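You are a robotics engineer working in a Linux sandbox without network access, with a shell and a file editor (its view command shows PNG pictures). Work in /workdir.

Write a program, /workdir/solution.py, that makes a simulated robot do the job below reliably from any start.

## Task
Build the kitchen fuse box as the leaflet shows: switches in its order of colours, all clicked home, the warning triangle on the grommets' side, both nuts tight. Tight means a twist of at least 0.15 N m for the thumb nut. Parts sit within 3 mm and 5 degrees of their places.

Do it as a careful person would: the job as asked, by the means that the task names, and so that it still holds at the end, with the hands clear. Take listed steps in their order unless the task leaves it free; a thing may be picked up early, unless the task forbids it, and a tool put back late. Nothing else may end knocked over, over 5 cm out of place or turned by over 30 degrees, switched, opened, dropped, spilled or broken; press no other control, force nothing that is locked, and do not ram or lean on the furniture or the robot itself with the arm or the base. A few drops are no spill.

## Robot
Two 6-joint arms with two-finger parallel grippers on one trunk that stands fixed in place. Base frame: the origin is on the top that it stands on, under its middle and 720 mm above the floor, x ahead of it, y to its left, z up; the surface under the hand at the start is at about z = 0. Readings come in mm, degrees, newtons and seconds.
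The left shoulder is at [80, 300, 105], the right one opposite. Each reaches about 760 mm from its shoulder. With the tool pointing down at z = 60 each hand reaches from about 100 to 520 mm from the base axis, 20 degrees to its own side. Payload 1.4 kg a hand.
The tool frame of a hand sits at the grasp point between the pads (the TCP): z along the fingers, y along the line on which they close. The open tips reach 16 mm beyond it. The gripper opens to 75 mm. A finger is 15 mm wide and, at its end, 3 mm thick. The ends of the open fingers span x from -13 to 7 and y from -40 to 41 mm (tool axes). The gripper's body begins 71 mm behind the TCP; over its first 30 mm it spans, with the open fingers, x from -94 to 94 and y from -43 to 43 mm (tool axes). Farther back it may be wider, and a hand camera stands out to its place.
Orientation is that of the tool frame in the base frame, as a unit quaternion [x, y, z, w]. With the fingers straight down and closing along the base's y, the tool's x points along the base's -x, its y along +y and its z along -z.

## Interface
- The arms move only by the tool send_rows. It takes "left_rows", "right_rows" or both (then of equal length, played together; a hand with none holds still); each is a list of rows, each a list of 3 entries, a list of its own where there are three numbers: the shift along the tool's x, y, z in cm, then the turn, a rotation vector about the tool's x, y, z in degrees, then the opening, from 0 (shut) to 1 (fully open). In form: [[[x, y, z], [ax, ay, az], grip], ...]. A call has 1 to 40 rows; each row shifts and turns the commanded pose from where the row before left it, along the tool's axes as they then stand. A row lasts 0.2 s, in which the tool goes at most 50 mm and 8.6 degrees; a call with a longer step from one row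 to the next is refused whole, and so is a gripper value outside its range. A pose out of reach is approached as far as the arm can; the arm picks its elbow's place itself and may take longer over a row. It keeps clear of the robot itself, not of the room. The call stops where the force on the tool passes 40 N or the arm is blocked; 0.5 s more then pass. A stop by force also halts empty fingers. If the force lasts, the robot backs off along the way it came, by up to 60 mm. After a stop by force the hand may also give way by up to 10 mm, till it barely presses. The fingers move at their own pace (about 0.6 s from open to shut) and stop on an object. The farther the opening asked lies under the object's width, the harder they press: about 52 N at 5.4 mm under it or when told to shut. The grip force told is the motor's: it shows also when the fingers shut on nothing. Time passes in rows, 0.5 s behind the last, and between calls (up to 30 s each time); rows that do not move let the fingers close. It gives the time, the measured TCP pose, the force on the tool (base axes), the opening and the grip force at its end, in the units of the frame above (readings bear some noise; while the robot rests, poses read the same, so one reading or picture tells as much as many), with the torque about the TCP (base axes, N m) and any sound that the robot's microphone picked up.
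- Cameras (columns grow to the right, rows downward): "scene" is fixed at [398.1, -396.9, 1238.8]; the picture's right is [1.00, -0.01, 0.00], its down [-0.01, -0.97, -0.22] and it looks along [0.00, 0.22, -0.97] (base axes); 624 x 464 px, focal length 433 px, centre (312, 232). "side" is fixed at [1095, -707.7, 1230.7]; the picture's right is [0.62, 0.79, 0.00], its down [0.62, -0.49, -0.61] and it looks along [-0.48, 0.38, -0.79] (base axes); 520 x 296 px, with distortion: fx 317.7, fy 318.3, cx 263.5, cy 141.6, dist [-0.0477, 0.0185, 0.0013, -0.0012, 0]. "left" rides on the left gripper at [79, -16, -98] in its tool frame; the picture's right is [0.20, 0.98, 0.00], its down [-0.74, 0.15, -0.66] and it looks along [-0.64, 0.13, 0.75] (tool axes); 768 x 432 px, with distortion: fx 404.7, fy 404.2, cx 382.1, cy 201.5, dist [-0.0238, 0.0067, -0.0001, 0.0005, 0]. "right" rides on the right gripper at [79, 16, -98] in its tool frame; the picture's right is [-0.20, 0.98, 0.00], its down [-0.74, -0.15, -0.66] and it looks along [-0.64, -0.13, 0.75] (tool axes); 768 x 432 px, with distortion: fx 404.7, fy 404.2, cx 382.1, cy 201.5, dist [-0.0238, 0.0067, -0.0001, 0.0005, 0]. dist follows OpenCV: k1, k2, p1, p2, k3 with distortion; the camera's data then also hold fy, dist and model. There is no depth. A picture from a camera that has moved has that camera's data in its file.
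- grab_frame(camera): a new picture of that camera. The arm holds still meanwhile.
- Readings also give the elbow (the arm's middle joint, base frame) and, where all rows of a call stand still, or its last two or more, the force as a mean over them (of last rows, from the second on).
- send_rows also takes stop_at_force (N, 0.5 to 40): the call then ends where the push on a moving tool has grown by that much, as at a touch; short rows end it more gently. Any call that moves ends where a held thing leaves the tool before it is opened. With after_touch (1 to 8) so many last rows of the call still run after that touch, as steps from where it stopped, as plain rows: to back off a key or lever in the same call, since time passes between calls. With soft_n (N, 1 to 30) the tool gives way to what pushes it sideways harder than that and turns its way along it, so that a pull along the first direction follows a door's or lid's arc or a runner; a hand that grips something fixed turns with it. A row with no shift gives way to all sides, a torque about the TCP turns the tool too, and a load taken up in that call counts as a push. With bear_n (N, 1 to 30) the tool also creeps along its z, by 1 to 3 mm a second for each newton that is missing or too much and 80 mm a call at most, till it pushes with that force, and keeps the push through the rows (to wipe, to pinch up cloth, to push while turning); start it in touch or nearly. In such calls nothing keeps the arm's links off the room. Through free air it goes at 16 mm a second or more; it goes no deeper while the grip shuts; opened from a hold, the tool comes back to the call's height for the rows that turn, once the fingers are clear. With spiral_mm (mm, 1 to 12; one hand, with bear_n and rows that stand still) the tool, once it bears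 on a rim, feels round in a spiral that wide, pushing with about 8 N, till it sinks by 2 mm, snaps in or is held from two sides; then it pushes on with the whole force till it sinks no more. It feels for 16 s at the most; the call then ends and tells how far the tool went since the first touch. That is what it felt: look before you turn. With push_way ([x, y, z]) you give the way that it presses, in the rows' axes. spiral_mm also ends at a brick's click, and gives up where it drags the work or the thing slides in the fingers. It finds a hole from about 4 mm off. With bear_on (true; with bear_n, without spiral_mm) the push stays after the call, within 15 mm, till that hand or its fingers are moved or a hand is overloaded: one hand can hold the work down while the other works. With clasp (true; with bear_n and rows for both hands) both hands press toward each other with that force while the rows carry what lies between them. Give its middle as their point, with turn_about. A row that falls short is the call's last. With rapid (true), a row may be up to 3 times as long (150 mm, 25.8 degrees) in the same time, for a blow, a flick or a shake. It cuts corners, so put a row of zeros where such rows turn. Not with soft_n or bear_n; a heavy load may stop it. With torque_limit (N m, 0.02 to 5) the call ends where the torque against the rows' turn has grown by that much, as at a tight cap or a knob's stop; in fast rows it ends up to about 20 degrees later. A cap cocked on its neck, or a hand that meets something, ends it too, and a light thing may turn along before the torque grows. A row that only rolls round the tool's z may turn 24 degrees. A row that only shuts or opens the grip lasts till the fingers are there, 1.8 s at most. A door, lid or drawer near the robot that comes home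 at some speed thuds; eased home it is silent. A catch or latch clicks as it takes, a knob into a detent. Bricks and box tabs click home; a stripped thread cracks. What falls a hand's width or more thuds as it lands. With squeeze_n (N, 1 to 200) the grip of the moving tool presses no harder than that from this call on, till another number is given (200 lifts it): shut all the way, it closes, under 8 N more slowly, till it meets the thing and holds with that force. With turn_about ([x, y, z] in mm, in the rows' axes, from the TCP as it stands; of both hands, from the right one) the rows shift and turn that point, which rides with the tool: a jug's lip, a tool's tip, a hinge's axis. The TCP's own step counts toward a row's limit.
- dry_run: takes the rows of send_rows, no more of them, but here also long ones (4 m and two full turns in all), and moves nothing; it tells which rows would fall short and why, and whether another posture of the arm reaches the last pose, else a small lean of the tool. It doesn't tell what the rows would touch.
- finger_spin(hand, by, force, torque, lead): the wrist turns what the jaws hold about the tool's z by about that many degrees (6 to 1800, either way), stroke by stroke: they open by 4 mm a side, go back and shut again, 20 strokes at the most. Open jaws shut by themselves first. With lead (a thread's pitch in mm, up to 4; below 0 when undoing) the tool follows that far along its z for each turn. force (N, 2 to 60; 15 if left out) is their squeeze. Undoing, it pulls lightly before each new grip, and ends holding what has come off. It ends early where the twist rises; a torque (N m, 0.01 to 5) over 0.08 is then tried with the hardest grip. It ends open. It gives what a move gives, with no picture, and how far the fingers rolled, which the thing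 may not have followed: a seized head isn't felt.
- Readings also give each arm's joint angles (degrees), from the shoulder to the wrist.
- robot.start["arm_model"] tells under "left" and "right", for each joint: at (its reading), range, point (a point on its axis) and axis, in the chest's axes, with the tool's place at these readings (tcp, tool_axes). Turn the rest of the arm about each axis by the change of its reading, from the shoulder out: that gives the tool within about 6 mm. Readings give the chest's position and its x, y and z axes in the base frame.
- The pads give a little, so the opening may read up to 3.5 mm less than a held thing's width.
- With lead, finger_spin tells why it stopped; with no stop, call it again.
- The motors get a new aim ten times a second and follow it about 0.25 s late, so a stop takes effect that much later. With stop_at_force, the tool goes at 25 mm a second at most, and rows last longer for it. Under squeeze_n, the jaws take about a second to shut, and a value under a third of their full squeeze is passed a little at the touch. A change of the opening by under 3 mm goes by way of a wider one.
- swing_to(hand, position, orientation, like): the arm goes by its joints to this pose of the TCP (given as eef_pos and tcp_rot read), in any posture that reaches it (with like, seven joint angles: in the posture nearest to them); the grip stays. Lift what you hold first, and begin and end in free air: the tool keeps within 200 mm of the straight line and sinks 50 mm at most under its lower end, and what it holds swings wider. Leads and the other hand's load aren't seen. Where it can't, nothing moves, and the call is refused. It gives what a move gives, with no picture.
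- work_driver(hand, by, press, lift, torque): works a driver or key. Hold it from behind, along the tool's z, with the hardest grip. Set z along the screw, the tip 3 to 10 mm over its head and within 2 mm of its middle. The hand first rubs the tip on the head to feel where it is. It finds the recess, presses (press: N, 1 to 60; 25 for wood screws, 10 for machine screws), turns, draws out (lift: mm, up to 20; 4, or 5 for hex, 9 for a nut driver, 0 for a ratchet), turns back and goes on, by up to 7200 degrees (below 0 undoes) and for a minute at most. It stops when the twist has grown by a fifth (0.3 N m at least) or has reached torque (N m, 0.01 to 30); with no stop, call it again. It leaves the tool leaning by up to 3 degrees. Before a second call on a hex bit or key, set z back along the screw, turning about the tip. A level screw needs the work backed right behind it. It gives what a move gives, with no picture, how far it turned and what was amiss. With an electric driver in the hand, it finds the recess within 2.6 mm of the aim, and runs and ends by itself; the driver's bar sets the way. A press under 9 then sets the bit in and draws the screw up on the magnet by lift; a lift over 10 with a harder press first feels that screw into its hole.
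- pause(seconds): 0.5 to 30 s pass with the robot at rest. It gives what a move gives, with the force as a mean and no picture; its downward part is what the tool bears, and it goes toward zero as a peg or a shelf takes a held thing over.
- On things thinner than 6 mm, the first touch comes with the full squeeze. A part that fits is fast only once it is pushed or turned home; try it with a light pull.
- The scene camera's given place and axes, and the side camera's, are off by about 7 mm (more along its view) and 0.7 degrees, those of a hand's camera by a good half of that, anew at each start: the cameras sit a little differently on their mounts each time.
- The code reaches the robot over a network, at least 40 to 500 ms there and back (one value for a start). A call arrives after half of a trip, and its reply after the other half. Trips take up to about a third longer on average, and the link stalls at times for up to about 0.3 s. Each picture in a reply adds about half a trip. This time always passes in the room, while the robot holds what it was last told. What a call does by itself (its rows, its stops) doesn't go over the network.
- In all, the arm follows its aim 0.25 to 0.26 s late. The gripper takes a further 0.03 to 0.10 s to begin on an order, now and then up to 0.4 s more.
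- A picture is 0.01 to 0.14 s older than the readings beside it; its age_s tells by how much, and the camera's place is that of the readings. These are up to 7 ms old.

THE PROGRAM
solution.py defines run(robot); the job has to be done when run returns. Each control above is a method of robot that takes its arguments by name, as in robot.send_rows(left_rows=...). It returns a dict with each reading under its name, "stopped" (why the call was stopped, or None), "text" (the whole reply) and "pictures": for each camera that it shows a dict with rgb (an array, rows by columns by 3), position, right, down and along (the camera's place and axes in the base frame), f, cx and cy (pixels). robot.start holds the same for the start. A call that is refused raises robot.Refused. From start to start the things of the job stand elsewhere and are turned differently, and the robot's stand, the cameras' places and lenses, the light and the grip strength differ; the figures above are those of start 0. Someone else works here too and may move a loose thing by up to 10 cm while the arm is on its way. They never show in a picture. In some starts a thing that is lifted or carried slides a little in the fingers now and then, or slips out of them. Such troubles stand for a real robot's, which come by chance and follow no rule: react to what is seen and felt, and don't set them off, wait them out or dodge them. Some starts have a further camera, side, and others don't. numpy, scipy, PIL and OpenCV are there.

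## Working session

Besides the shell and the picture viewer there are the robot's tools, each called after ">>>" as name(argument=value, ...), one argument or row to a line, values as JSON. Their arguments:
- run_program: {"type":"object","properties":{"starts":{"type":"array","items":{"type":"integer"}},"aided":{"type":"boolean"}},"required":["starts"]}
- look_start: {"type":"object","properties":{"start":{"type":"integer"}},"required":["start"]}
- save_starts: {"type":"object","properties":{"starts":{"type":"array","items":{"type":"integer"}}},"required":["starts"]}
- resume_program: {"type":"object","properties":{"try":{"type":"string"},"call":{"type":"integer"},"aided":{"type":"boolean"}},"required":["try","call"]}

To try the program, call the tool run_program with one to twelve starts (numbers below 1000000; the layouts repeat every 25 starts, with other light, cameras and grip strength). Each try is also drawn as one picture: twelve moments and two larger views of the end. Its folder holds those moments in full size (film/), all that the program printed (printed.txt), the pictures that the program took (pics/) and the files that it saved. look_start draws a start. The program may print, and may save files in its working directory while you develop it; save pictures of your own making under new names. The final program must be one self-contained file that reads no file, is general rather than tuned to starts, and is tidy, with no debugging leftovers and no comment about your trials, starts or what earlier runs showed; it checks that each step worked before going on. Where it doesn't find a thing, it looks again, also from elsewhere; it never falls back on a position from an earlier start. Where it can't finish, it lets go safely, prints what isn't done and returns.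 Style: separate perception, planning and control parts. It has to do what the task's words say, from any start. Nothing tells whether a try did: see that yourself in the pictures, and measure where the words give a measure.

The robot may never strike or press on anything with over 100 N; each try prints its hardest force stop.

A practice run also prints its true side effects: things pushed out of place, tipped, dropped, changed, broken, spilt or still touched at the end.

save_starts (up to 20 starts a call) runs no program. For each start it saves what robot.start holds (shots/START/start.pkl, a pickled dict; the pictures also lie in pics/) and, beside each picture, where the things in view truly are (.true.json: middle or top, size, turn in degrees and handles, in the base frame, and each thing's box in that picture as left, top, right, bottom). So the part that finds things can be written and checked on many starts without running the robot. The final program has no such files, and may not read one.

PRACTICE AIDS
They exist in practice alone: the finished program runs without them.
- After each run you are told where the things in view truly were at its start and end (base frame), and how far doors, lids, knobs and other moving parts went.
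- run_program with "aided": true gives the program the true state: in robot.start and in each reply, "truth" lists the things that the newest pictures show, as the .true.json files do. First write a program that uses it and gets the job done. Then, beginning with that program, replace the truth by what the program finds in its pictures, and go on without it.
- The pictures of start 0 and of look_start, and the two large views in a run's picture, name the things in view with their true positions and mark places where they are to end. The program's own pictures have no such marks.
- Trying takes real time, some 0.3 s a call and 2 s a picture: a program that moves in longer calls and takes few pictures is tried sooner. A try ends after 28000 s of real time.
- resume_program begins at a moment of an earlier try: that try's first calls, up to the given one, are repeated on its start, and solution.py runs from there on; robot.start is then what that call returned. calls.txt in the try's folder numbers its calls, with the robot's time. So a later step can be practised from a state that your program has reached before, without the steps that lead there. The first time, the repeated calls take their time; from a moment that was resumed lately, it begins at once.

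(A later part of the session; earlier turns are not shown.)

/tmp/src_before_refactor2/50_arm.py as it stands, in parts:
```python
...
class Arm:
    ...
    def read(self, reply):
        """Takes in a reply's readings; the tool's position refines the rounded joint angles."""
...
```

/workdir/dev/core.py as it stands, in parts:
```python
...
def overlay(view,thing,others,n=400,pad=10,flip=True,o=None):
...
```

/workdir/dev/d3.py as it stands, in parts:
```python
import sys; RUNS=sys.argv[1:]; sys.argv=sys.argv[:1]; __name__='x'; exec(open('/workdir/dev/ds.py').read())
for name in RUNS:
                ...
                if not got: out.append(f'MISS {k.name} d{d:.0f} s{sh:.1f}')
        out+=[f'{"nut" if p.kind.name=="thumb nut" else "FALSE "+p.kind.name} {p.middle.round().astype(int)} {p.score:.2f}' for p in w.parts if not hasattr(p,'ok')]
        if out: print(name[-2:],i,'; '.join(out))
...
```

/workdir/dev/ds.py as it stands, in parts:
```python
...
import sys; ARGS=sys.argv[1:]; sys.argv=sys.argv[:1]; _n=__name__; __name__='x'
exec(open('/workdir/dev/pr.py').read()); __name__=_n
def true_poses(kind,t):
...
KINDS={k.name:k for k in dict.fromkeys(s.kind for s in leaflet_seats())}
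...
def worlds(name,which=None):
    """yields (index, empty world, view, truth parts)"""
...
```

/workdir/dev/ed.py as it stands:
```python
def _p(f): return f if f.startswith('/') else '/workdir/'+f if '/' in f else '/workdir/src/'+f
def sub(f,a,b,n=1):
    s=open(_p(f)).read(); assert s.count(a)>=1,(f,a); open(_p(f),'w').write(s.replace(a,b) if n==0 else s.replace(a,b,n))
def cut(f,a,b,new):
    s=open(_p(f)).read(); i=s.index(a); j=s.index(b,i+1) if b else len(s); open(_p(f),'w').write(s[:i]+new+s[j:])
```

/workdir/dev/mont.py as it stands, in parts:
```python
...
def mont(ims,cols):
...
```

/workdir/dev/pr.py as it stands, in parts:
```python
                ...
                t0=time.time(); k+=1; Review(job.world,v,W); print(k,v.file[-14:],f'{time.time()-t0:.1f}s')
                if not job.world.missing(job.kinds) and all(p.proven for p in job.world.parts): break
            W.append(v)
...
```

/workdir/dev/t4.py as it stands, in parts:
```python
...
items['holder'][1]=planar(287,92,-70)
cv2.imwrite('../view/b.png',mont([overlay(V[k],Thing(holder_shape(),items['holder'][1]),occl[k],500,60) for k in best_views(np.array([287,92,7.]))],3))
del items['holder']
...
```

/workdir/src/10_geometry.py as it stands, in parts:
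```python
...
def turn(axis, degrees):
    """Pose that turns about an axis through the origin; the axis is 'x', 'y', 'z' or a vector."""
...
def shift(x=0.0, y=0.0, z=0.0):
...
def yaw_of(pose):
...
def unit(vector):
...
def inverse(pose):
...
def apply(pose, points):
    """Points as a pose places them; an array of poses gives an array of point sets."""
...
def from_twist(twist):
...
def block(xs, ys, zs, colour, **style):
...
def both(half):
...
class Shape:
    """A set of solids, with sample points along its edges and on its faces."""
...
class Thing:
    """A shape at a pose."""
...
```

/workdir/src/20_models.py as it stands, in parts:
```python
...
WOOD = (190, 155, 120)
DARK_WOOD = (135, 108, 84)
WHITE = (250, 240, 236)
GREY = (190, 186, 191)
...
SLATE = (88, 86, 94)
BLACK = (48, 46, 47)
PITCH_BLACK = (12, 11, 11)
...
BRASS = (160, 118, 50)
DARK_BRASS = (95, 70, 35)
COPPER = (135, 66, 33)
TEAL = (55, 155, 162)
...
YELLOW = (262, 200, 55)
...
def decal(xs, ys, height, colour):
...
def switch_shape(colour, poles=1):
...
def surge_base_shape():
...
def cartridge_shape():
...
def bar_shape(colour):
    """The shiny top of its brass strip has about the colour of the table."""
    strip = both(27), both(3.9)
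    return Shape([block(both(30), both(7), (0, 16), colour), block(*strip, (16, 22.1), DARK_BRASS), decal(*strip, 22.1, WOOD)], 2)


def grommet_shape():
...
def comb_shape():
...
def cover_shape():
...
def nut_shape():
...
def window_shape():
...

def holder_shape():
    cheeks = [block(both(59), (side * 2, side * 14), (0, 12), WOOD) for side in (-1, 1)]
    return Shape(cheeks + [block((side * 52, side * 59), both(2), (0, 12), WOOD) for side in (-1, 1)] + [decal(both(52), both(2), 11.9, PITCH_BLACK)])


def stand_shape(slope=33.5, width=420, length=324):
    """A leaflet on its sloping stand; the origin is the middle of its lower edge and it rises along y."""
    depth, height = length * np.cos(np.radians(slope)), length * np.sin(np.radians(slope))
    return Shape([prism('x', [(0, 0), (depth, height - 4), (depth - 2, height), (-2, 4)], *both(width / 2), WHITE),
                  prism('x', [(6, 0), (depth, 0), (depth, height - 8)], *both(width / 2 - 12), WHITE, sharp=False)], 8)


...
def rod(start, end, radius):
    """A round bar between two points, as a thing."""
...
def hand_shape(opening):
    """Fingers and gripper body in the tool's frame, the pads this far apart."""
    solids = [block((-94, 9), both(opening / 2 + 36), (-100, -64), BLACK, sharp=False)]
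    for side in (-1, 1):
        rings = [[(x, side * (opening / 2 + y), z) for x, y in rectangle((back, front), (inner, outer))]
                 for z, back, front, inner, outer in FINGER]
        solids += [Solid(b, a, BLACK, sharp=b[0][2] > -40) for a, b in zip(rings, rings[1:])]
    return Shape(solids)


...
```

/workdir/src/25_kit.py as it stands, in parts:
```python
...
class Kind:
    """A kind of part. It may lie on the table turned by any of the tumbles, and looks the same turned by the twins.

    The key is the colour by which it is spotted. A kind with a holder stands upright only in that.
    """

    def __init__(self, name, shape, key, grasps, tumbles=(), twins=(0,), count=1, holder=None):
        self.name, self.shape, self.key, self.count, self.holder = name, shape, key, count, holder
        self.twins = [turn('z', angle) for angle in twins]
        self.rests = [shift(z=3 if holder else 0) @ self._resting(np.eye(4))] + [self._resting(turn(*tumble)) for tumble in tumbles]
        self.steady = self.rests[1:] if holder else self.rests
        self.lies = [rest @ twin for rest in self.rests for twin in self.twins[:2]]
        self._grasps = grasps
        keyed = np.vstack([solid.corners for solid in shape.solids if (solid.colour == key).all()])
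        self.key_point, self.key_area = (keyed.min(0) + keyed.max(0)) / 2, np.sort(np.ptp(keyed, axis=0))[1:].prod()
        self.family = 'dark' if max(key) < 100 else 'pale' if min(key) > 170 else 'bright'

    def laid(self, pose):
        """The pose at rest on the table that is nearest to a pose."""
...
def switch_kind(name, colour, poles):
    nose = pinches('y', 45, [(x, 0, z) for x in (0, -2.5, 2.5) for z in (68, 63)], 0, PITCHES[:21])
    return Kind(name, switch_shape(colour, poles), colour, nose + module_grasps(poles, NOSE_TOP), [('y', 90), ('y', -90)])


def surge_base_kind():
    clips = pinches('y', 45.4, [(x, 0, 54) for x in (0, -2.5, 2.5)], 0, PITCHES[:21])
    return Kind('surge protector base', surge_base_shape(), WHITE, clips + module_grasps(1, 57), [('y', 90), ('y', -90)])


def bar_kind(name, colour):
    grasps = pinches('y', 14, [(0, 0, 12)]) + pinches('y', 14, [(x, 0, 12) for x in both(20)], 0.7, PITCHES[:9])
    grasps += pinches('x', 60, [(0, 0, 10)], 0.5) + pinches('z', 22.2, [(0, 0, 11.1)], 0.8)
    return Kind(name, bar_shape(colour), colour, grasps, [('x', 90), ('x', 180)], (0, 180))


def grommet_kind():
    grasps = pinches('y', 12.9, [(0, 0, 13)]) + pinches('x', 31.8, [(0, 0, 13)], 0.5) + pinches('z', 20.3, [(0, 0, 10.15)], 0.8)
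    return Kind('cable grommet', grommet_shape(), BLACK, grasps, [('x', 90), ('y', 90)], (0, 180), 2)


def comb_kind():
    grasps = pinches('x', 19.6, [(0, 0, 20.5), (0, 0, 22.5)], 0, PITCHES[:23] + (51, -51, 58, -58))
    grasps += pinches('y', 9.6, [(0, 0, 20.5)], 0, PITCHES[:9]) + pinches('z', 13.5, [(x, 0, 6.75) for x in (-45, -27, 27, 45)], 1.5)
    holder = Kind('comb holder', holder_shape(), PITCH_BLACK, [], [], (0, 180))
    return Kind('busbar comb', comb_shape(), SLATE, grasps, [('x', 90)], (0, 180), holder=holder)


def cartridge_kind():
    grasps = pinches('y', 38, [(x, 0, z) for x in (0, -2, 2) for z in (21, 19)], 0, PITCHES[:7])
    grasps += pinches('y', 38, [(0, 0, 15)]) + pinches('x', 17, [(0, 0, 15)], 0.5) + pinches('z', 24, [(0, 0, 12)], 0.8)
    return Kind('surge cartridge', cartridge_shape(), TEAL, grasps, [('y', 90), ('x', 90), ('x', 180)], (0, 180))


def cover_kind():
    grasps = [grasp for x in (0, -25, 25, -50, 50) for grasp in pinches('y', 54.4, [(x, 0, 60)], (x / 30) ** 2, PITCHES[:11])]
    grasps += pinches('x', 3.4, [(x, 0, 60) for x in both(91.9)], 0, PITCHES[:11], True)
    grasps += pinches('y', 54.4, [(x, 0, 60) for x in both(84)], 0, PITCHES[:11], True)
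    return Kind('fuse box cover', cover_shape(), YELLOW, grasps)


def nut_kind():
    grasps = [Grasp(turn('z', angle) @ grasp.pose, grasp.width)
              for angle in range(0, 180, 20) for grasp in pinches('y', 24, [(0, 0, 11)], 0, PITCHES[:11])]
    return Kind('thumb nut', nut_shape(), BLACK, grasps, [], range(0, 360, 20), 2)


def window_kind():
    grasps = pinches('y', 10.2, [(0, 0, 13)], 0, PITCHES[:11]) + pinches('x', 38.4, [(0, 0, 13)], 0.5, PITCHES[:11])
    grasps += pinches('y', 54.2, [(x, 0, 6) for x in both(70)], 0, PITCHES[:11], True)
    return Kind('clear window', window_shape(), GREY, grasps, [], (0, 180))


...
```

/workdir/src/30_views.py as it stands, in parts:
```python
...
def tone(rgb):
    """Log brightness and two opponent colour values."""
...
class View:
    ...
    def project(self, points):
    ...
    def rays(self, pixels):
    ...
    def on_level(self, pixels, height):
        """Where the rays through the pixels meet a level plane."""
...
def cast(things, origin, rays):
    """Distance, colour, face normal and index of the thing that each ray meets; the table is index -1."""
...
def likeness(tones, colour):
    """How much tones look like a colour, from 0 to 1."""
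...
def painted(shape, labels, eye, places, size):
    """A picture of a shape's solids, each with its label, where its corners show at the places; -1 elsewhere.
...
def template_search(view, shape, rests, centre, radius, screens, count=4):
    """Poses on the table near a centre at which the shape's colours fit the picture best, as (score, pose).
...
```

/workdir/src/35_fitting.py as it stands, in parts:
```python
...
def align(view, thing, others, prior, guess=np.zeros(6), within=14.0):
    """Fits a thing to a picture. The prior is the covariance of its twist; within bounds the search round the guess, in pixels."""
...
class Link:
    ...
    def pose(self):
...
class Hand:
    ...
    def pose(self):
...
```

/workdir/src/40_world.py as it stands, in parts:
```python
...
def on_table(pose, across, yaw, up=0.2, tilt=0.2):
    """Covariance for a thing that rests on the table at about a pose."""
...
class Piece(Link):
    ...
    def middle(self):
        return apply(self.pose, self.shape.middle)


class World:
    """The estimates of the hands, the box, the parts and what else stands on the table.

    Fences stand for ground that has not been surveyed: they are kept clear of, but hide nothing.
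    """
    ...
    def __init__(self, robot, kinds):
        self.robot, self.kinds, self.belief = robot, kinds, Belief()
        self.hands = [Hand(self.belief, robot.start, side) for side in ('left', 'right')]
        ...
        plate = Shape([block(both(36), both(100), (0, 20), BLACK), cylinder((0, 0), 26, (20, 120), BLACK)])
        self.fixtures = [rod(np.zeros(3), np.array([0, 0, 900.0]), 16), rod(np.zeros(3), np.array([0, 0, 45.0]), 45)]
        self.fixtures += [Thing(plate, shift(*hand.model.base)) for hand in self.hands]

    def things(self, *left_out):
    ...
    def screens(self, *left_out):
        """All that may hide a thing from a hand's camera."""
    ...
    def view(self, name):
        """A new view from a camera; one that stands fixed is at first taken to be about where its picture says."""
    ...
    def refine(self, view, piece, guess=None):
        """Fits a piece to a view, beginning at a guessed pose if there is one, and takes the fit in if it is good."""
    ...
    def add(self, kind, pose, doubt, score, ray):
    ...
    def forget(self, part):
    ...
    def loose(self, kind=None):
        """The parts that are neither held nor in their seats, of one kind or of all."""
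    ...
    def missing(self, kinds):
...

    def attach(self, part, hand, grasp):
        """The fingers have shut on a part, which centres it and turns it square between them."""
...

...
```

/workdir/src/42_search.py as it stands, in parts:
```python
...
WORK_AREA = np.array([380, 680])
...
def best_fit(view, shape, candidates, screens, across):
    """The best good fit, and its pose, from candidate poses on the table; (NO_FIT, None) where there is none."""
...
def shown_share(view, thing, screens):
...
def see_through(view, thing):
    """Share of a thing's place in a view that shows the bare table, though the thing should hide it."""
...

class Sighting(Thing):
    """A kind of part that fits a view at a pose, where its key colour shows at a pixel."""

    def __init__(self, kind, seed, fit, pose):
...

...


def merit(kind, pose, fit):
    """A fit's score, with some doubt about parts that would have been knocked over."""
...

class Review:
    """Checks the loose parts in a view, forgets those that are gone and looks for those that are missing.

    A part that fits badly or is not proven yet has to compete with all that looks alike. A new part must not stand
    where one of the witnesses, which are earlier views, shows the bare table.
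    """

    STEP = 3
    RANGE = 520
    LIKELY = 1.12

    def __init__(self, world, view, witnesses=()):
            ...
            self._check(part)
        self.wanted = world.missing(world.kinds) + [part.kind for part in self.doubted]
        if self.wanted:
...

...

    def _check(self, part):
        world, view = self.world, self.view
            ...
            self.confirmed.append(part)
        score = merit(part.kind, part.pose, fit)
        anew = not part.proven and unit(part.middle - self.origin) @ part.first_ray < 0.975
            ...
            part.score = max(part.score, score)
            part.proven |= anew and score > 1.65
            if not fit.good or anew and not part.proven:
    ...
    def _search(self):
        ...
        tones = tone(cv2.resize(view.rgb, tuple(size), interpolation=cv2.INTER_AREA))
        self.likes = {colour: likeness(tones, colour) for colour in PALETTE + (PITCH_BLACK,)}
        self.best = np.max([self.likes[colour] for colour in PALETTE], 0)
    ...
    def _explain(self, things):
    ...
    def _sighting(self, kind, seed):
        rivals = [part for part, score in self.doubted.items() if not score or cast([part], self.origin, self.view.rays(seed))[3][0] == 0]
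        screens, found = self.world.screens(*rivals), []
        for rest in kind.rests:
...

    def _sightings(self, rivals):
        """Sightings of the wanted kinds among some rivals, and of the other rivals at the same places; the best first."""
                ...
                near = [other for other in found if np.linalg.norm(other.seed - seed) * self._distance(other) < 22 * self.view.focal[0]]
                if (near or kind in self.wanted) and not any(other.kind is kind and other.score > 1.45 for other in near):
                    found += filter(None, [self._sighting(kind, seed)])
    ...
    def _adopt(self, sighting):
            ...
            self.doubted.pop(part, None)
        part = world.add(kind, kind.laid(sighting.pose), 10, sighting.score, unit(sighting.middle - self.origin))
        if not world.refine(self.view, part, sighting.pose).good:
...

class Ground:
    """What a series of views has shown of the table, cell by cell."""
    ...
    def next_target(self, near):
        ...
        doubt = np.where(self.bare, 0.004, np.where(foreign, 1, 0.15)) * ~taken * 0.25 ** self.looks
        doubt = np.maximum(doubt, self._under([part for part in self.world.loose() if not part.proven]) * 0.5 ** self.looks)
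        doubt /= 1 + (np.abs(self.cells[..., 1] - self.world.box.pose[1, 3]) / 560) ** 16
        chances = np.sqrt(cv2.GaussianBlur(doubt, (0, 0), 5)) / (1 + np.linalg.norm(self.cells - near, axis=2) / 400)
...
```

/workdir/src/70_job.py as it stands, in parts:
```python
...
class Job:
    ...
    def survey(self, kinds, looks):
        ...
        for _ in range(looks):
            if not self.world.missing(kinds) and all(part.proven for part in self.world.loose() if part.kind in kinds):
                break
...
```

View /workdir/view/a.png

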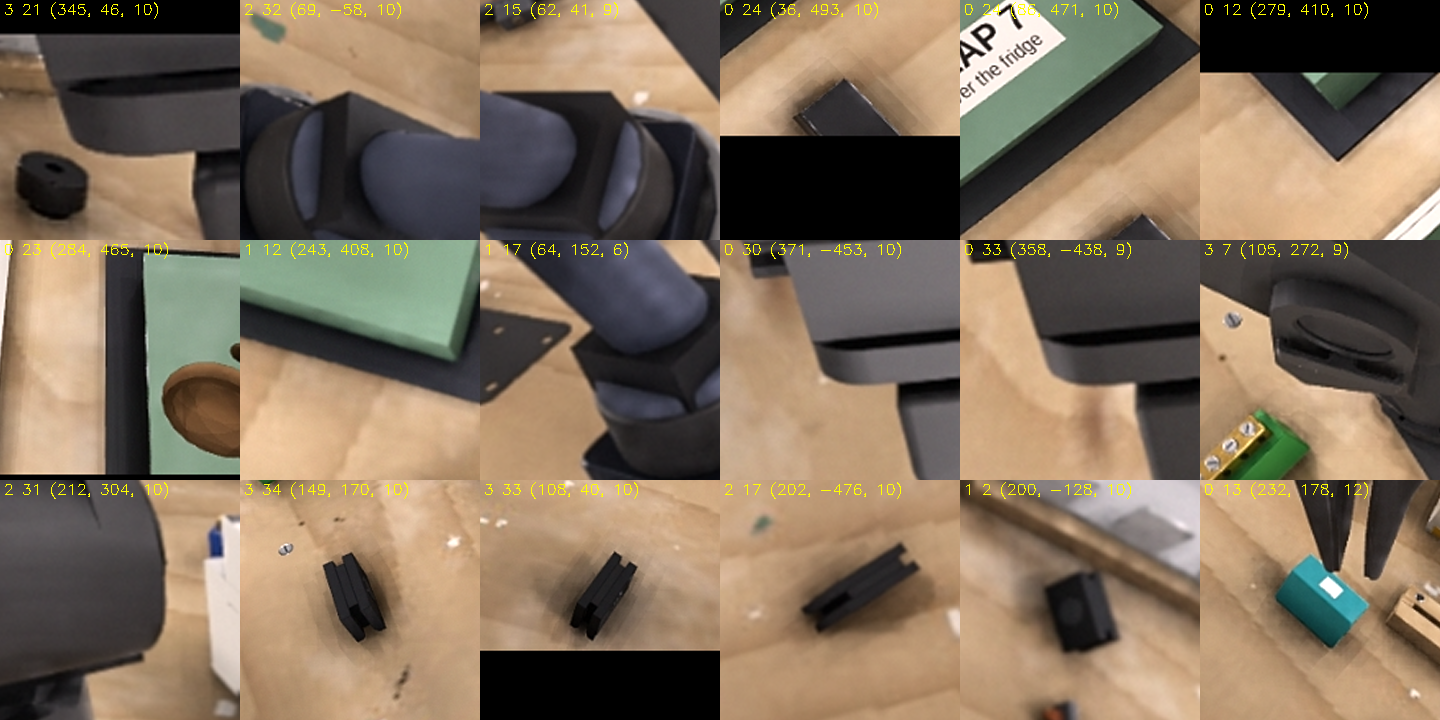

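```bash
cd /workdir; cat > /tmp/a.py <<'E'
import sys; sys.argv=sys.argv[:1]; __name__='x'; exec(open('/workdir/dev/ds.py').read())
ims=[]
for r,i in [(3,21),(2,32),(1,17),(2,31)]:
    for _,w,v,parts in worlds(f'027_start{r}',[i]):
        px=np.stack(np.meshgrid(np.arange(0,768,2),np.arange(0,432,2)),-1)
        ow=cast(w.things()+v.arms,v.pose[:3,3],v.rays(px))[3].reshape(216,384)
        im=np.clip(v.rgb,0,255).astype(np.uint8)[:,:,::-1].copy(); o=cv2.resize(ow.astype(np.float32),(768,432),interpolation=0)
        im[(o!=np.roll(o,1,0))|(o!=np.roll(o,1,1))]=(0,255,0); ims.append(cv2.resize(im[::-1,::-1],None,fx=.8,fy=.8,interpolation=cv2.INTER_AREA))
cv2.imwrite('view/a.png',mont(ims,2))
H=KINDS['busbar comb'].holder; ims=[]
for r in range(4):
    for i,w,v,parts in worlds(f'027_start{r}'):
        t=Thing(H.shape,w.box.pose@shift(-265,-62,-w.box.pose[2,3])); oth=w.screens()+[u for _,u in parts]; d=np.linalg.norm(t.middle-v.pose[:3,3])
        if d<480 and shown_share(v,t,oth)>0.8:
            f=max([(align(v,Thing(H.shape,t.pose@turn('z',a)),oth,on_table(t.pose,8,3,2,1)),a) for a in (0,90)],key=lambda x:x[0].score); t.pose=t.pose@turn('z',f[1])@from_twist(f[0].twist); f=f[0]
            im=overlay(v,t,oth,300,20); cv2.putText(im,f'{r} {i} {d:.0f} e{f.support:.2f} c{f.cover:.2f}',(3,14),0,0.5,(0,255,255),1); ims.append(im)
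            print(r,i,(inverse(w.box.pose)@t.pose)[:3,3],round(yaw_of(inverse(w.box.pose)@t.pose)),end='; ')
cv2.imwrite('view/b.png',mont(ims[::2][:10],5))
E
export OMP_NUM_THREADS=1 OPENBLAS_NUM_THREADS=1; python3 /tmp/a.py
```

```text
0 0 [-264.52  -69.     -2.03] 0; 0 1 [-260.24  -51.34   -1.98] 0; 0 13 [-273.7   -52.16   -0.26] -1; 1 14 [-268.05  -53.26    0.11] 0; 2 2 [-259.32  -53.58   -0.92] 0; 2 11 [-275.14  -49.54   -0.44] 0; 2 12 [-264.27  -53.75   -0.78] 0; 3 5 [-268.1   -69.23   -3.08] 89; 3 6 [-269.98  -52.13   -3.21] 1; 3 11 [-266.75  -52.86   -0.99] 0; 3 12 [-264.76  -65.15   -2.51] 1; 3 16 [-269.58  -68.22   -1.95] 0; 3 17 [-251.8   -84.28   -1.89] 0; 3 27 [-270.02  -53.1    -1.33] 0; 3 30 [-259.46  -67.67   -2.5 ] 1; 
```

View /workdir/view/a.png

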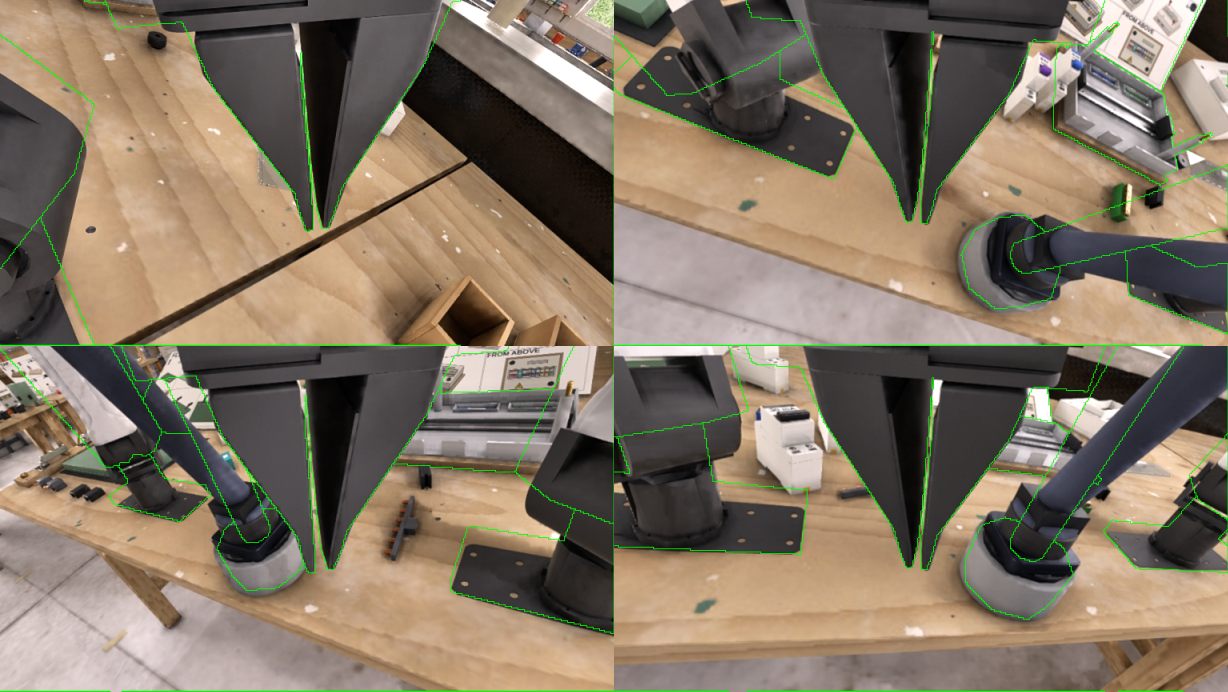

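View /workdir/view/b.png

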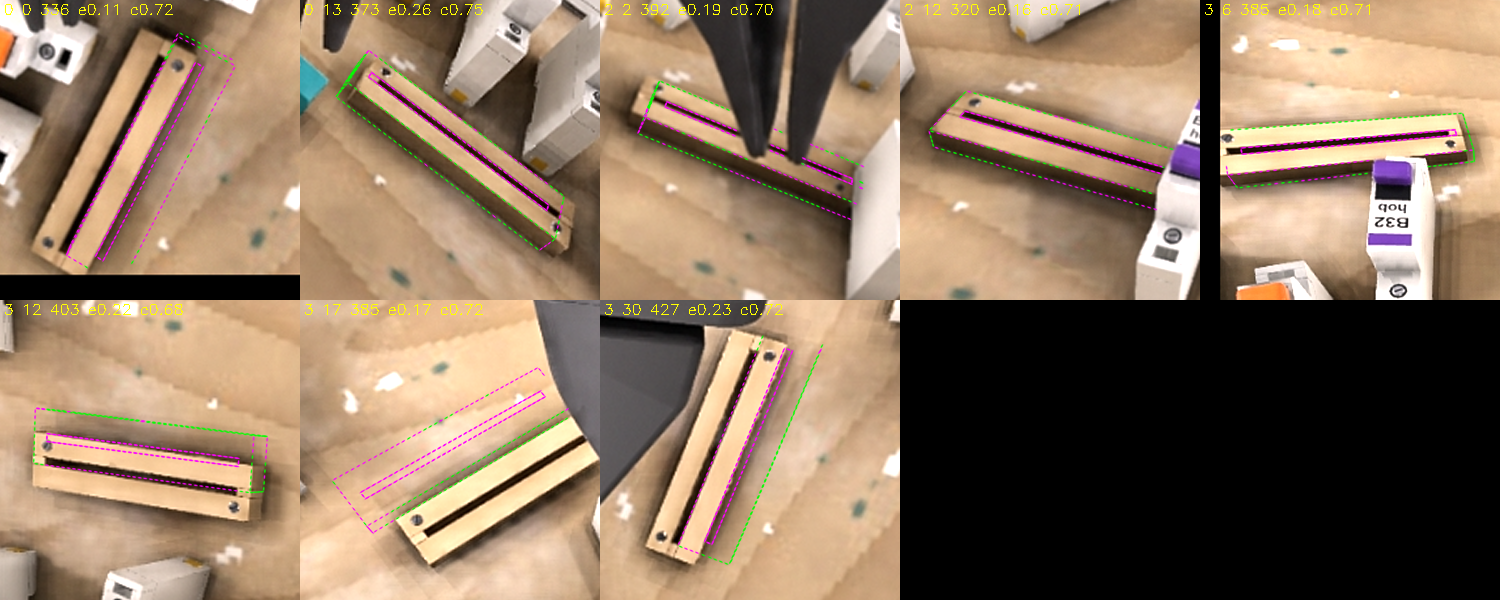

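```bash
cd /workdir; python3 - <<'E'
exec(open('/workdir/dev/ed.py').read())
m='src/20_models.py'
sub(m,'both(opening / 2 + 36)','both(max(opening / 2 + 36, 48))')
cut(m,'def holder_shape','def stand_shape','''def holder_shape(floor=0):
    solids = [decal(both(55), both(2), floor + 11.9, SHADOW)]
    for side in (-1, 1):
        for xs, ys in ((both(62), (side * 2, side * 13)), ((side * 55, side * 62), both(2))):
            solids += [block(xs, ys, (floor, floor + 11.9), BROWN), decal(xs, ys, floor + 11.9, PALE_WOOD)]
    return Shape(solids)


''')
sub(m,'DARK_BRASS = (95, 70, 35)\n','')
sub(m,'(16, 22.1), DARK_BRASS','(16, 22.1), BROWN')
sub(m,'DARK_WOOD =','PALE_WOOD = (228, 192, 142)\nDARK_WOOD =')
sub(m,'WHITE = (250','BROWN = (95, 70, 38)\nSHADOW = (38, 27, 18)\nWHITE = (250')
sub('src/40_world.py','[rod(np.zeros(3), np.array([0, 0, 900.0]), 16), rod(np.zeros(3), np.array([0, 0, 45.0]), 45)]','[rod(np.zeros(3), np.array([0.0, 0, top]), radius) for top, radius in ((900, 21), (85, 40), (40, 53))]')
E
cat > /tmp/a.py <<'E'
import sys; sys.argv=sys.argv[:1]; __name__='x'; exec(open('/workdir/dev/ds.py').read())
H=KINDS['busbar comb'].holder; ims=[]; C=[]
for r in range(4):
    for i,w,v,parts in worlds(f'027_start{r}'):
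        t=Thing(H.shape,w.box.pose@shift(-265,-56,-w.box.pose[2,3])); oth=w.screens()+[u for _,u in parts]; d=np.linalg.norm(t.middle-v.pose[:3,3])
        if d<480 and shown_share(v,t,oth)>0.8:
            f=align(v,t,oth,on_table(t.pose,8,3,2,1)); t.pose=t.pose@from_twist(f.twist); C.append((v,t,oth))
            im=overlay(v,t,oth,300,20); cv2.putText(im,f'{r} {i} {d:.0f} e{f.support:.2f} c{f.cover:.2f}',(3,14),0,0.5,(0,255,255),1); ims.append(im)
            print(r,i,(inverse(w.box.pose)@t.pose)[:3,3],round(yaw_of(inverse(w.box.pose)@t.pose)),f'{f.score:.2f}',end='; ')
cv2.imwrite('view/b.png',mont(ims[::2][:10],5))
def mk(L=62,W=13,Hh=11.9,l=55,w=2):
    solids=[decal(both(l),both(w),Hh,SHADOW)]
    for side in(-1,1):
        for xs,ys in((both(L),(side*w,side*W)),((side*l,side*L),both(w))): solids+=[block(xs,ys,(0,Hh),BROWN),decal(xs,ys,Hh,PALE_WOOD)]
    return Shape(solids)
print()
for kw in [{},dict(L=60),dict(L=64),dict(W=12),dict(W=14),dict(Hh=10),dict(Hh=14),dict(l=53),dict(w=1.5),dict(w=2.5)]:
    s=mk(**kw); print(kw,np.round(np.mean([align(v,Thing(s,t.pose),o,on_table(t.pose,2,2,1,1)).score for v,t,o in C]),3),end='; ')
E
export OMP_NUM_THREADS=1 OPENBLAS_NUM_THREADS=1; python3 /tmp/a.py
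```

```text
Traceback (most recent call last):
  File "/tmp/a.py", line 1, in <module>
    import sys; sys.argv=sys.argv[:1]; __name__='x'; exec(open('/workdir/dev/ds.py').read())
                                                     ~~~~^^^^^^^^^^^^^^^^^^^^^^^^^^^^^^^^^^^
  File "<string>", line 30, in <module>
  File "/workdir/src/25_kit.py", line 179, in leaflet_seats
    seats.append(Seat(comb_kind(), shift(36, SOCKET_Y, RAIL + SHOULDER - 8.8), [(0, -6, 24), (0, 0, 13)], 'slide', (0, 0, 25.6)))
                      ~~~~~~~~~^^
  File "/workdir/src/25_kit.py", line 138, in comb_kind
    holder = Kind('comb holder', holder_shape(), PITCH_BLACK, [], [], (0, 180))
  File "/workdir/src/25_kit.py", line 49, in __init__
    keyed = np.vstack([solid.corners for solid in shape.solids if (solid.colour == key).all()])
ValueError: need at least one array to concatenate
```

View /workdir/view/b.png

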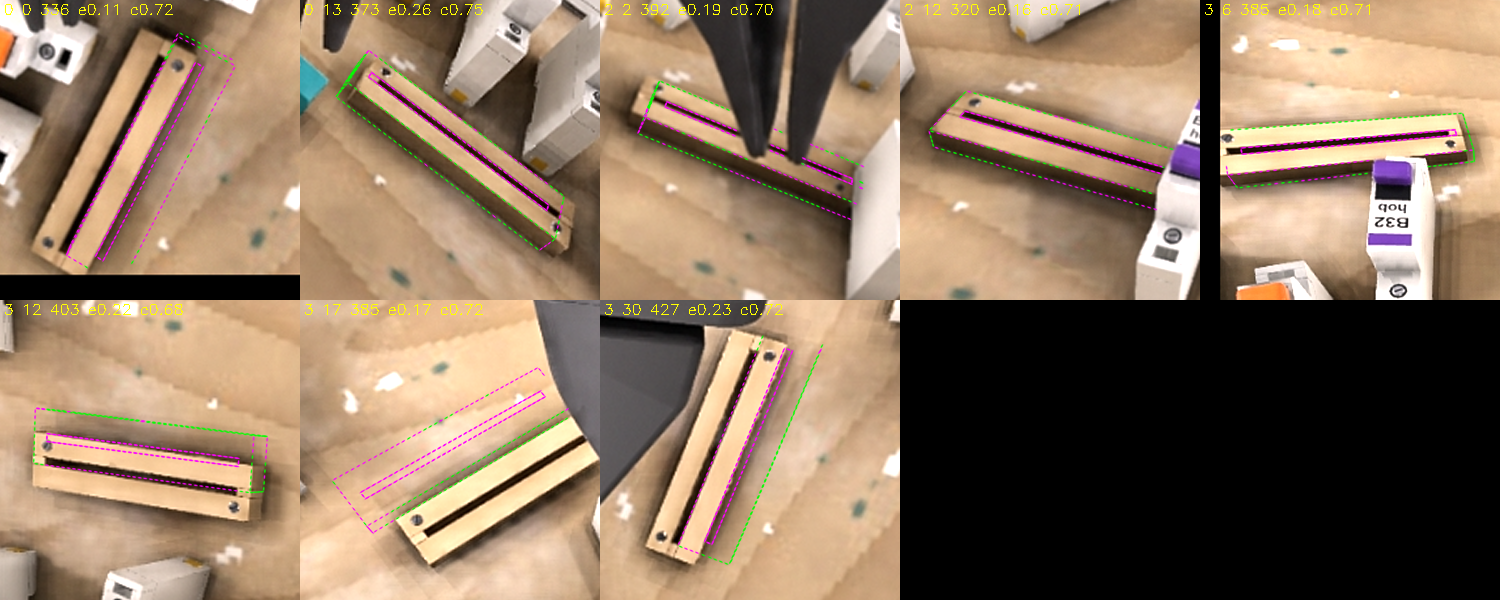

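```bash
cd /workdir; python3 - <<'E'
exec(open('/workdir/dev/ed.py').read())
k='src/25_kit.py'
sub(k,'''    The key is the colour by which it is spotted. A kind with a holder stands upright only in that.
    """

    def __init__(self, name, shape, key, grasps, tumbles=(), twins=(0,), count=1, holder=None):
        self.name, self.shape, self.key, self.count, self.holder = name, shape, key, count, holder
''','''    The key is the colour by which it is spotted, and the par is a score that its fits seldom fall under.
    A kind with a holder stands upright only in that.
    """

    def __init__(self, name, shape, key, par, grasps, tumbles=(), twins=(0,), count=1, holder=None):
        self.name, self.shape, self.key, self.par, self.count, self.holder = name, shape, key, par, count, holder
''')
sub(k,"        self.steady =","        self.guises = [Shape(shape.solids + holder_shape(-3).solids) if holder else shape] + [shape] * len(tumbles)\n        self.steady =")
sub(k,"switch_shape(colour, poles), colour, nose","switch_shape(colour, poles), colour, 1.35, nose")
sub(k,"surge_base_shape(), WHITE, clips","surge_base_shape(), WHITE, 1.45, clips")
sub(k,"bar_shape(colour), colour, grasps","bar_shape(colour), colour, 1.05, grasps")
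sub(k,"grommet_shape(), BLACK, grasps","grommet_shape(), BLACK, 1.35, grasps")
sub(k,"holder_shape(), PITCH_BLACK, []","holder_shape(), SHADOW, 1.25, []")
sub(k,"comb_shape(), SLATE, grasps","comb_shape(), SLATE, 1.22, grasps")
sub(k,"cartridge_shape(), TEAL, grasps","cartridge_shape(), TEAL, 1.4, grasps")
sub(k,"cover_shape(), YELLOW, grasps","cover_shape(), YELLOW, 1.35, grasps")
sub(k,"nut_shape(), BLACK, grasps","nut_shape(), BLACK, 1.35, grasps")
sub(k,"window_shape(), GREY, grasps","window_shape(), GREY, 1.6, grasps")
s='src/42_search.py'
cut(s,'class Sighting','class Review','''def spill(view, thing, colour):
    """Share of a narrow band round a thing in a view that shows a colour, as it would if the thing were part of a larger one."""
    scale = view.focal[0] / np.linalg.norm(thing.middle - view.pose[:3, 3])
    body = painted(thing.shape, np.ones(len(thing.shape.solids)), np.zeros(3), view.project(apply(thing.pose, thing.shape.corners)), view.size)
    apart = cv2.distanceTransform((body < 0).astype(np.uint8), cv2.DIST_L2, 3) - 1
    tones = tone(view.rgb[(apart > 2 * scale) & (apart < 7 * scale)])
    return float((likeness(tones, colour) > np.maximum(likeness(tones, BROWN), 0.3)).sum() / (len(tones) + 1))


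def remoteness(box, points):
    """About 0 for points within the working ground round the box, and 1 at its border."""
    return (((points - box.middle)[..., :2] / [400, 600]) ** 12).sum(-1)


class Sighting(Thing):
    """A kind of part that fits a view at a pose, where its key colour shows at a pixel."""

    def __init__(self, kind, seed, score, pose):
        super().__init__(kind.shape, pose)
        self.kind, self.seed, self.score = kind, seed, score

    def clashes(self, thing):
        def enters(a, b):
            points = apply(inverse(b.pose) @ a.pose, a.shape.skin)
            return ((points > b.shape.corners.min(0) + 3.5) & (points < b.shape.corners.max(0) - 3.5)).all(1).any()

        if self.kind.holder and thing.shape is self.kind.holder.shape:
            return False
        return enters(self, thing) or enters(thing, self) or np.linalg.norm(self.middle - thing.middle) < 9


''')
sub(s,'''    A part that fits badly or is not proven yet has to compete with all that looks alike. A new part must not stand
    where one of the witnesses, which are earlier views, shows the bare table.
    """

    STEP = 3
    RANGE = 520
    LIKELY = 1.12
''','''    A part that fits badly or is not proven yet has to compete with all that looks alike. A new part must not stand
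    where one of the witnesses, which are earlier views, shows the bare table.
    """

    STEP = 3
    RANGE = 520
    LIKELY = 0.88
''')
sub(s,"self.wanted = world.missing(world.kinds) + [part","self.wanted = world.unsure(world.kinds) + [part")
sub(s,"    def _check(self, part):",'''    def _merit(self, kind, pose, fit):
        """1 for a fit at its kind's par; less for a part that would have been knocked over or lies far off."""
        doubts = 0.15 * (pose[2, 2] < 0.7 and not kind.holder) + 0.3 * min(remoteness(self.world.box, pose[:3, 3]), 1.5)
        return 1 + fit.score - kind.par - doubts if fit.good else 0.0

    def _check(self, part):''')
sub(s,"score = merit(part.kind, part.pose, fit)","score = self._merit(part.kind, part.pose, fit)")
sub(s,"anew and score > 1.65","anew and score > 1.25")
sub(s,"PALETTE + (PITCH_BLACK,)}","PALETTE + (SHADOW,)}")
cut(s,"        screens, found = self.world.screens(*rivals), []","    def _sightings",'''        screens, sightings = self.world.screens(*rivals), []
        for rest, shape in zip(kind.rests, kind.guises):
            anchor, upright = apply(rest, kind.key_point), rest is kind.rests[0]
            poses = [turn('z', yaw) @ shift(*-anchor[:2]) @ rest for yaw in range(0, 360 // len(kind.twins) if upright else 360, 12)]
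            found = template_search(self.view, shape, poses, self.view.on_level(seed, anchor[2])[0, :2], 24, screens, 2)
            poses = [pose for score, pose in found if score > 0.27 and self._possible(Thing(kind.shape, pose), screens, 0.25)]
            fit, pose = best_fit(self.view, shape, poses[:1 + (upright or bool(kind.holder))], screens, 4)
            score = self._merit(kind, pose, fit) if fit.good else 0
            if score > self.LIKELY and self._possible(Thing(kind.shape, kind.laid(pose)), screens, 0.12):
                sightings.append(Sighting(kind, seed, score - 0.8 * max(spill(self.view, Thing(shape, pose), kind.key) - 0.1, 0), pose))
        return max((sighting for sighting in sightings if sighting.score > self.LIKELY), key=lambda sighting: sighting.score, default=None)

    def _possible(self, thing, screens, tolerance):
        return ((np.abs(thing.middle - self.world.box.middle)[:2] < WORK_AREA).all() and shown_share(self.view, thing, screens) > 0.45
                and all(see_through(witness, thing) < tolerance for witness in self.witnesses))

''')
sub(s,"other.score > 1.45","other.score > 1.1")
cut(s,"        part = world.add(kind, kind.laid(sighting.pose)","class Ground",'''        ray = unit(sighting.middle - self.origin)
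        if kind.holder and sighting.pose[2, 2] > 0.9 and world.missing([kind.holder]):
            world.add(kind.holder, kind.holder.laid(sighting.pose), 5, sighting.score, ray)
        part = world.add(kind, kind.laid(sighting.pose), 10, sighting.score, ray)
        if not world.refine(self.view, part, sighting.pose).good:
            return world.forget(part)
        self._explain([part])


''')
sub(s,"if not part.proven]) * 0.5","if not part.sure]) * 0.5")
sub(s,"doubt /= 1 + (np.abs(self.cells[..., 1] - self.world.box.pose[1, 3]) / 560) ** 16","doubt /= 1 + 10 * remoteness(self.world.box, self.cells)")
w='src/40_world.py'
sub(w,'''        return apply(self.pose, self.shape.middle)

''','''        return apply(self.pose, self.shape.middle)

    @property
    def sure(self):
        return self.parent is not None or self.proven and self.score > 1

''')
sub(w,"    def attach(",'''    def unsure(self, kinds):
        return [kind for kind in kinds if sum(part.kind is kind and part.sure for part in self.parts) < kind.count]

    def attach(''')
sub('src/70_job.py',"if not self.world.missing(kinds) and all(part.proven for part in self.world.loose() if part.kind in kinds):","if not self.world.unsure(kinds):")
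sub('dev/pr.py',"if not job.world.missing(job.kinds) and all(p.proven for p in job.world.parts): break","if not job.world.unsure(job.kinds): break")
sub('dev/d3.py',"FALSE \"+p.kind.name}","FALSE \"+p.kind.name}")
sub('dev/d3.py',"if not hasattr(p,'ok')]","if not hasattr(p,'ok') and not(p.kind.name=='thumb nut' and p.score>1.1)]")
E
grep -n "def painted" -A3 src/30_views.py | head -2; export OMP_NUM_THREADS=1 OPENBLAS_NUM_THREADS=1; python3 /tmp/a.py
```

```text
221:def painted(shape, labels, eye, places, size):
222-    """A picture of a shape's solids, each with its label, where its corners show at the places; -1 elsewhere.
0 0 [-270.94  -36.21   -4.39] 0 1.24; 0 1 [-259.69  -53.22    4.29] 0 1.30; 0 13 [-271.02  -53.89    1.43] -1 1.37; 0 19 [-264.14  -52.08    0.59] 0 1.35; 1 14 [-269.49  -54.34    2.32] 1 1.52; 2 2 [-268.93  -54.5     0.39] 0 1.50; 2 11 [-271.18  -48.86    2.45] 0 1.37; 2 12 [-259.58  -54.95    1.8 ] 0 1.47; 3 5 [-266.58  -37.14   -4.23] 0 1.34; 3 6 [-267.1   -51.03   -0.94] 0 1.43; 3 11 [-271.89  -53.87    1.59] 0 1.62; 3 12 [-265.73  -52.19    0.46] 0 1.44; 3 16 [-265.61  -36.39   -3.98] 0 1.18; 3 17 [-254.39  -51.16    2.17] 0 1.27; 3 27 [-263.04  -50.56   -2.46] 0 1.67; 3 30 [-267.84  -52.48    1.12] 0 1.31; 
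{} 1.401; {'L': 60} 1.4; {'L': 64} 1.397; {'W': 12} 1.322; {'W': 14} 1.432; {'Hh': 10} 1.389; {'Hh': 14} 1.395; {'l': 53} 1.405; {'w': 1.5} 1.373; {'w': 2.5} 1.337; 
```

View /workdir/view/b.png

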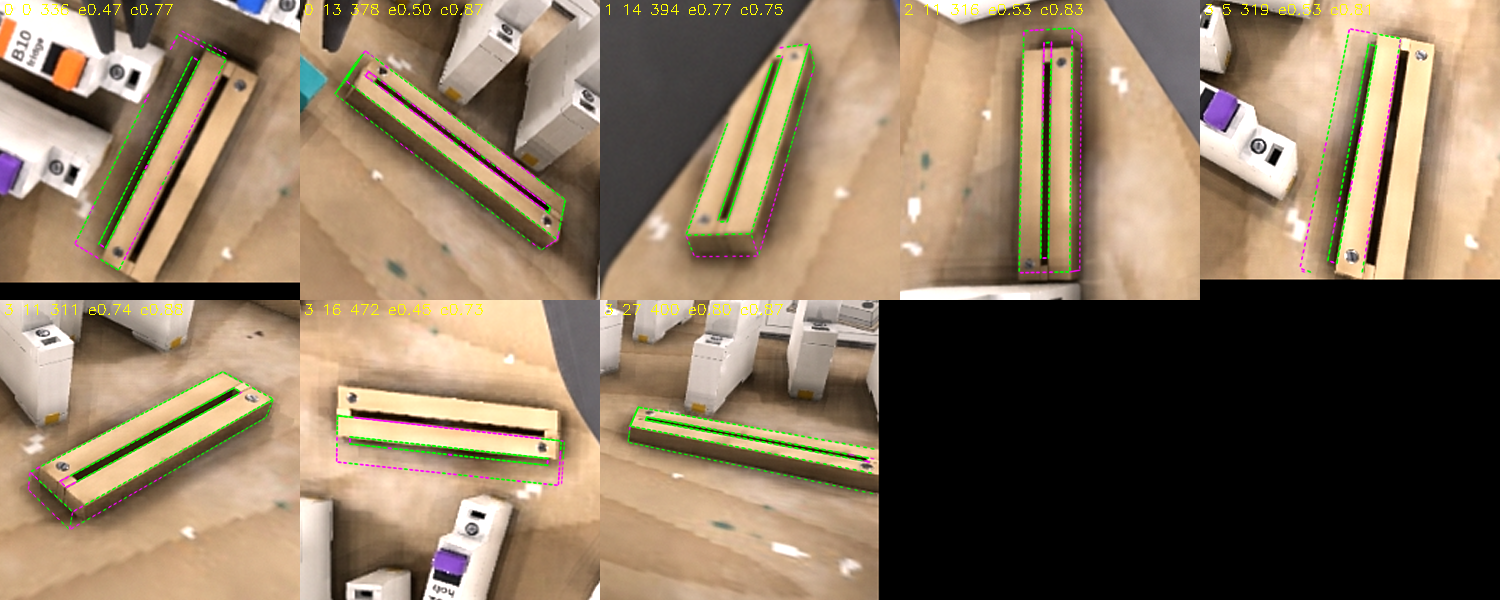

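```bash
cd /workdir; python3 - <<'E'
exec(open('/workdir/dev/ed.py').read())
m='src/20_models.py'
sub(m,'decal(both(55), both(2), floor','decal(both(53.5), both(2), floor')
sub(m,'((both(62), (side * 2, side * 13)), ((side * 55, side * 62), both(2)))','((both(59.5), (side * 2, side * 14)), ((side * 53.5, side * 59.5), both(2)))')
sub('src/25_kit.py','SHADOW, 1.25','SHADOW, 1.4')
sub('dev/d3.py',"and not(p.kind.name=='thumb nut' and p.score>1.1)]","and not(p.kind.name=='thumb nut' and p.score>1.1) and not(p.kind.name=='comb holder' and np.linalg.norm(apply(inverse(w.box.pose),p.middle)[:2]-[-265,-53])<9)]; hn+=len([p for p in w.parts if p.kind.name=='comb holder'])")
sub('dev/d3.py',"T=0;","T=0; hn=0;")
sub('dev/d3.py',"hit,n,","hit,n,'holders',hn,")
E
export OMP_NUM_THREADS=1 OPENBLAS_NUM_THREADS=1; time ( (python3 dev/d3.py 027_start0 027_start1 > /tmp/o1) & (python3 dev/d3.py 027_start2 027_start3 > /tmp/o2); wait); cat /tmp/o1 /tmp/o2
```

```text
t0 1 MISS surge protector base d380 s0.9; FALSE surge protector base [345  46  28] 0.89
t0 5 nut [ 185 -525    9] 0.94
t0 8 MISS cable grommet d397 s1.0
t0 12 MISS surge protector base d355 s1.0; FALSE cable grommet [282 419  10] 0.94
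t0 13 MISS purple breaker d416 s1.0; MISS blue breaker d408 s1.0; MISS orange breaker d424 s1.0; FALSE surge protector base [352  98  28] 0.91
t0 15 nut [ 187 -527    9] 1.01; nut [ 179 -443    9] 0.97
t0 17 nut [ 176 -532    9] 0.90
t0 18 FALSE comb holder [276  42   6] 1.03
t0 22 MISS red main switch d429 s0.9; MISS purple breaker d452 s0.7; MISS surge protector base d338 s1.0
t0 26 MISS blue neutral bar d386 s1.0; nut [ 180 -440    9] 1.08
t0 30 FALSE cable grommet [ 371 -453   16] 0.96
027_start0 recall 65 75 holders 1 time 213
t1 0 MISS red main switch d438 s1.0; MISS surge protector base d430 s0.9; FALSE green earth bar [292 213   7] 0.98
t1 1 MISS green earth bar d329 s1.0
t1 3 MISS fuse box cover d343 s0.9
t1 4 MISS clear window d334 s1.0; nut [ 305 -581    9] 0.92
t1 11 MISS blue breaker d451 s1.0; MISS cable grommet d358 s0.9
t1 13 MISS green earth bar d405 s1.0
t1 23 MISS clear window d415 s0.9; FALSE clear window [ 289 -414    7] 0.97
t1 28 FALSE surge cartridge [183 235  12] 1.08
t1 34 MISS clear window d500 s1.0
027_start1 recall 55 65 holders 0 time 195
t2 0 MISS green earth bar d347 s1.0
t2 2 MISS blue breaker d431 s1.0
t2 6 FALSE green earth bar [ 153 -191    7] 0.96
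t2 10 MISS blue neutral bar d354 s1.0
t2 12 MISS red main switch d513 s1.0
t2 16 MISS fuse box cover d387 s0.7; nut [ 406 -313    9] 0.98
t2 20 MISS green earth bar d324 s1.0; nut [ 406 -312    9] 0.97
t2 22 MISS red main switch d499 s1.0
t2 29 nut [ 305 -334    9] 1.07
t2 33 FALSE blue neutral bar [291 251   7] 1.05
027_start2 recall 67 74 holders 1 time 179
t3 1 MISS clear window d364 s0.8
t3 2 nut [  77 -103    9] 1.07
t3 10 MISS purple breaker d508 s1.0; nut [299   1   9] 1.01
t3 11 MISS blue breaker d388 s1.0; MISS black leakage switch d444 s0.8; FALSE surge protector base [343 594  29] 0.97
t3 21 nut [292  -9   9] 1.05
t3 27 MISS purple breaker d463 s1.0; MISS yellow breaker d455 s1.0; MISS orange breaker d511 s1.0
t3 28 FALSE surge protector base [364 495  28] 0.92
027_start3 recall 68 75 holders 0 time 259
real	7m26.812s
user	14m8.558s
sys	0m2.625s
```

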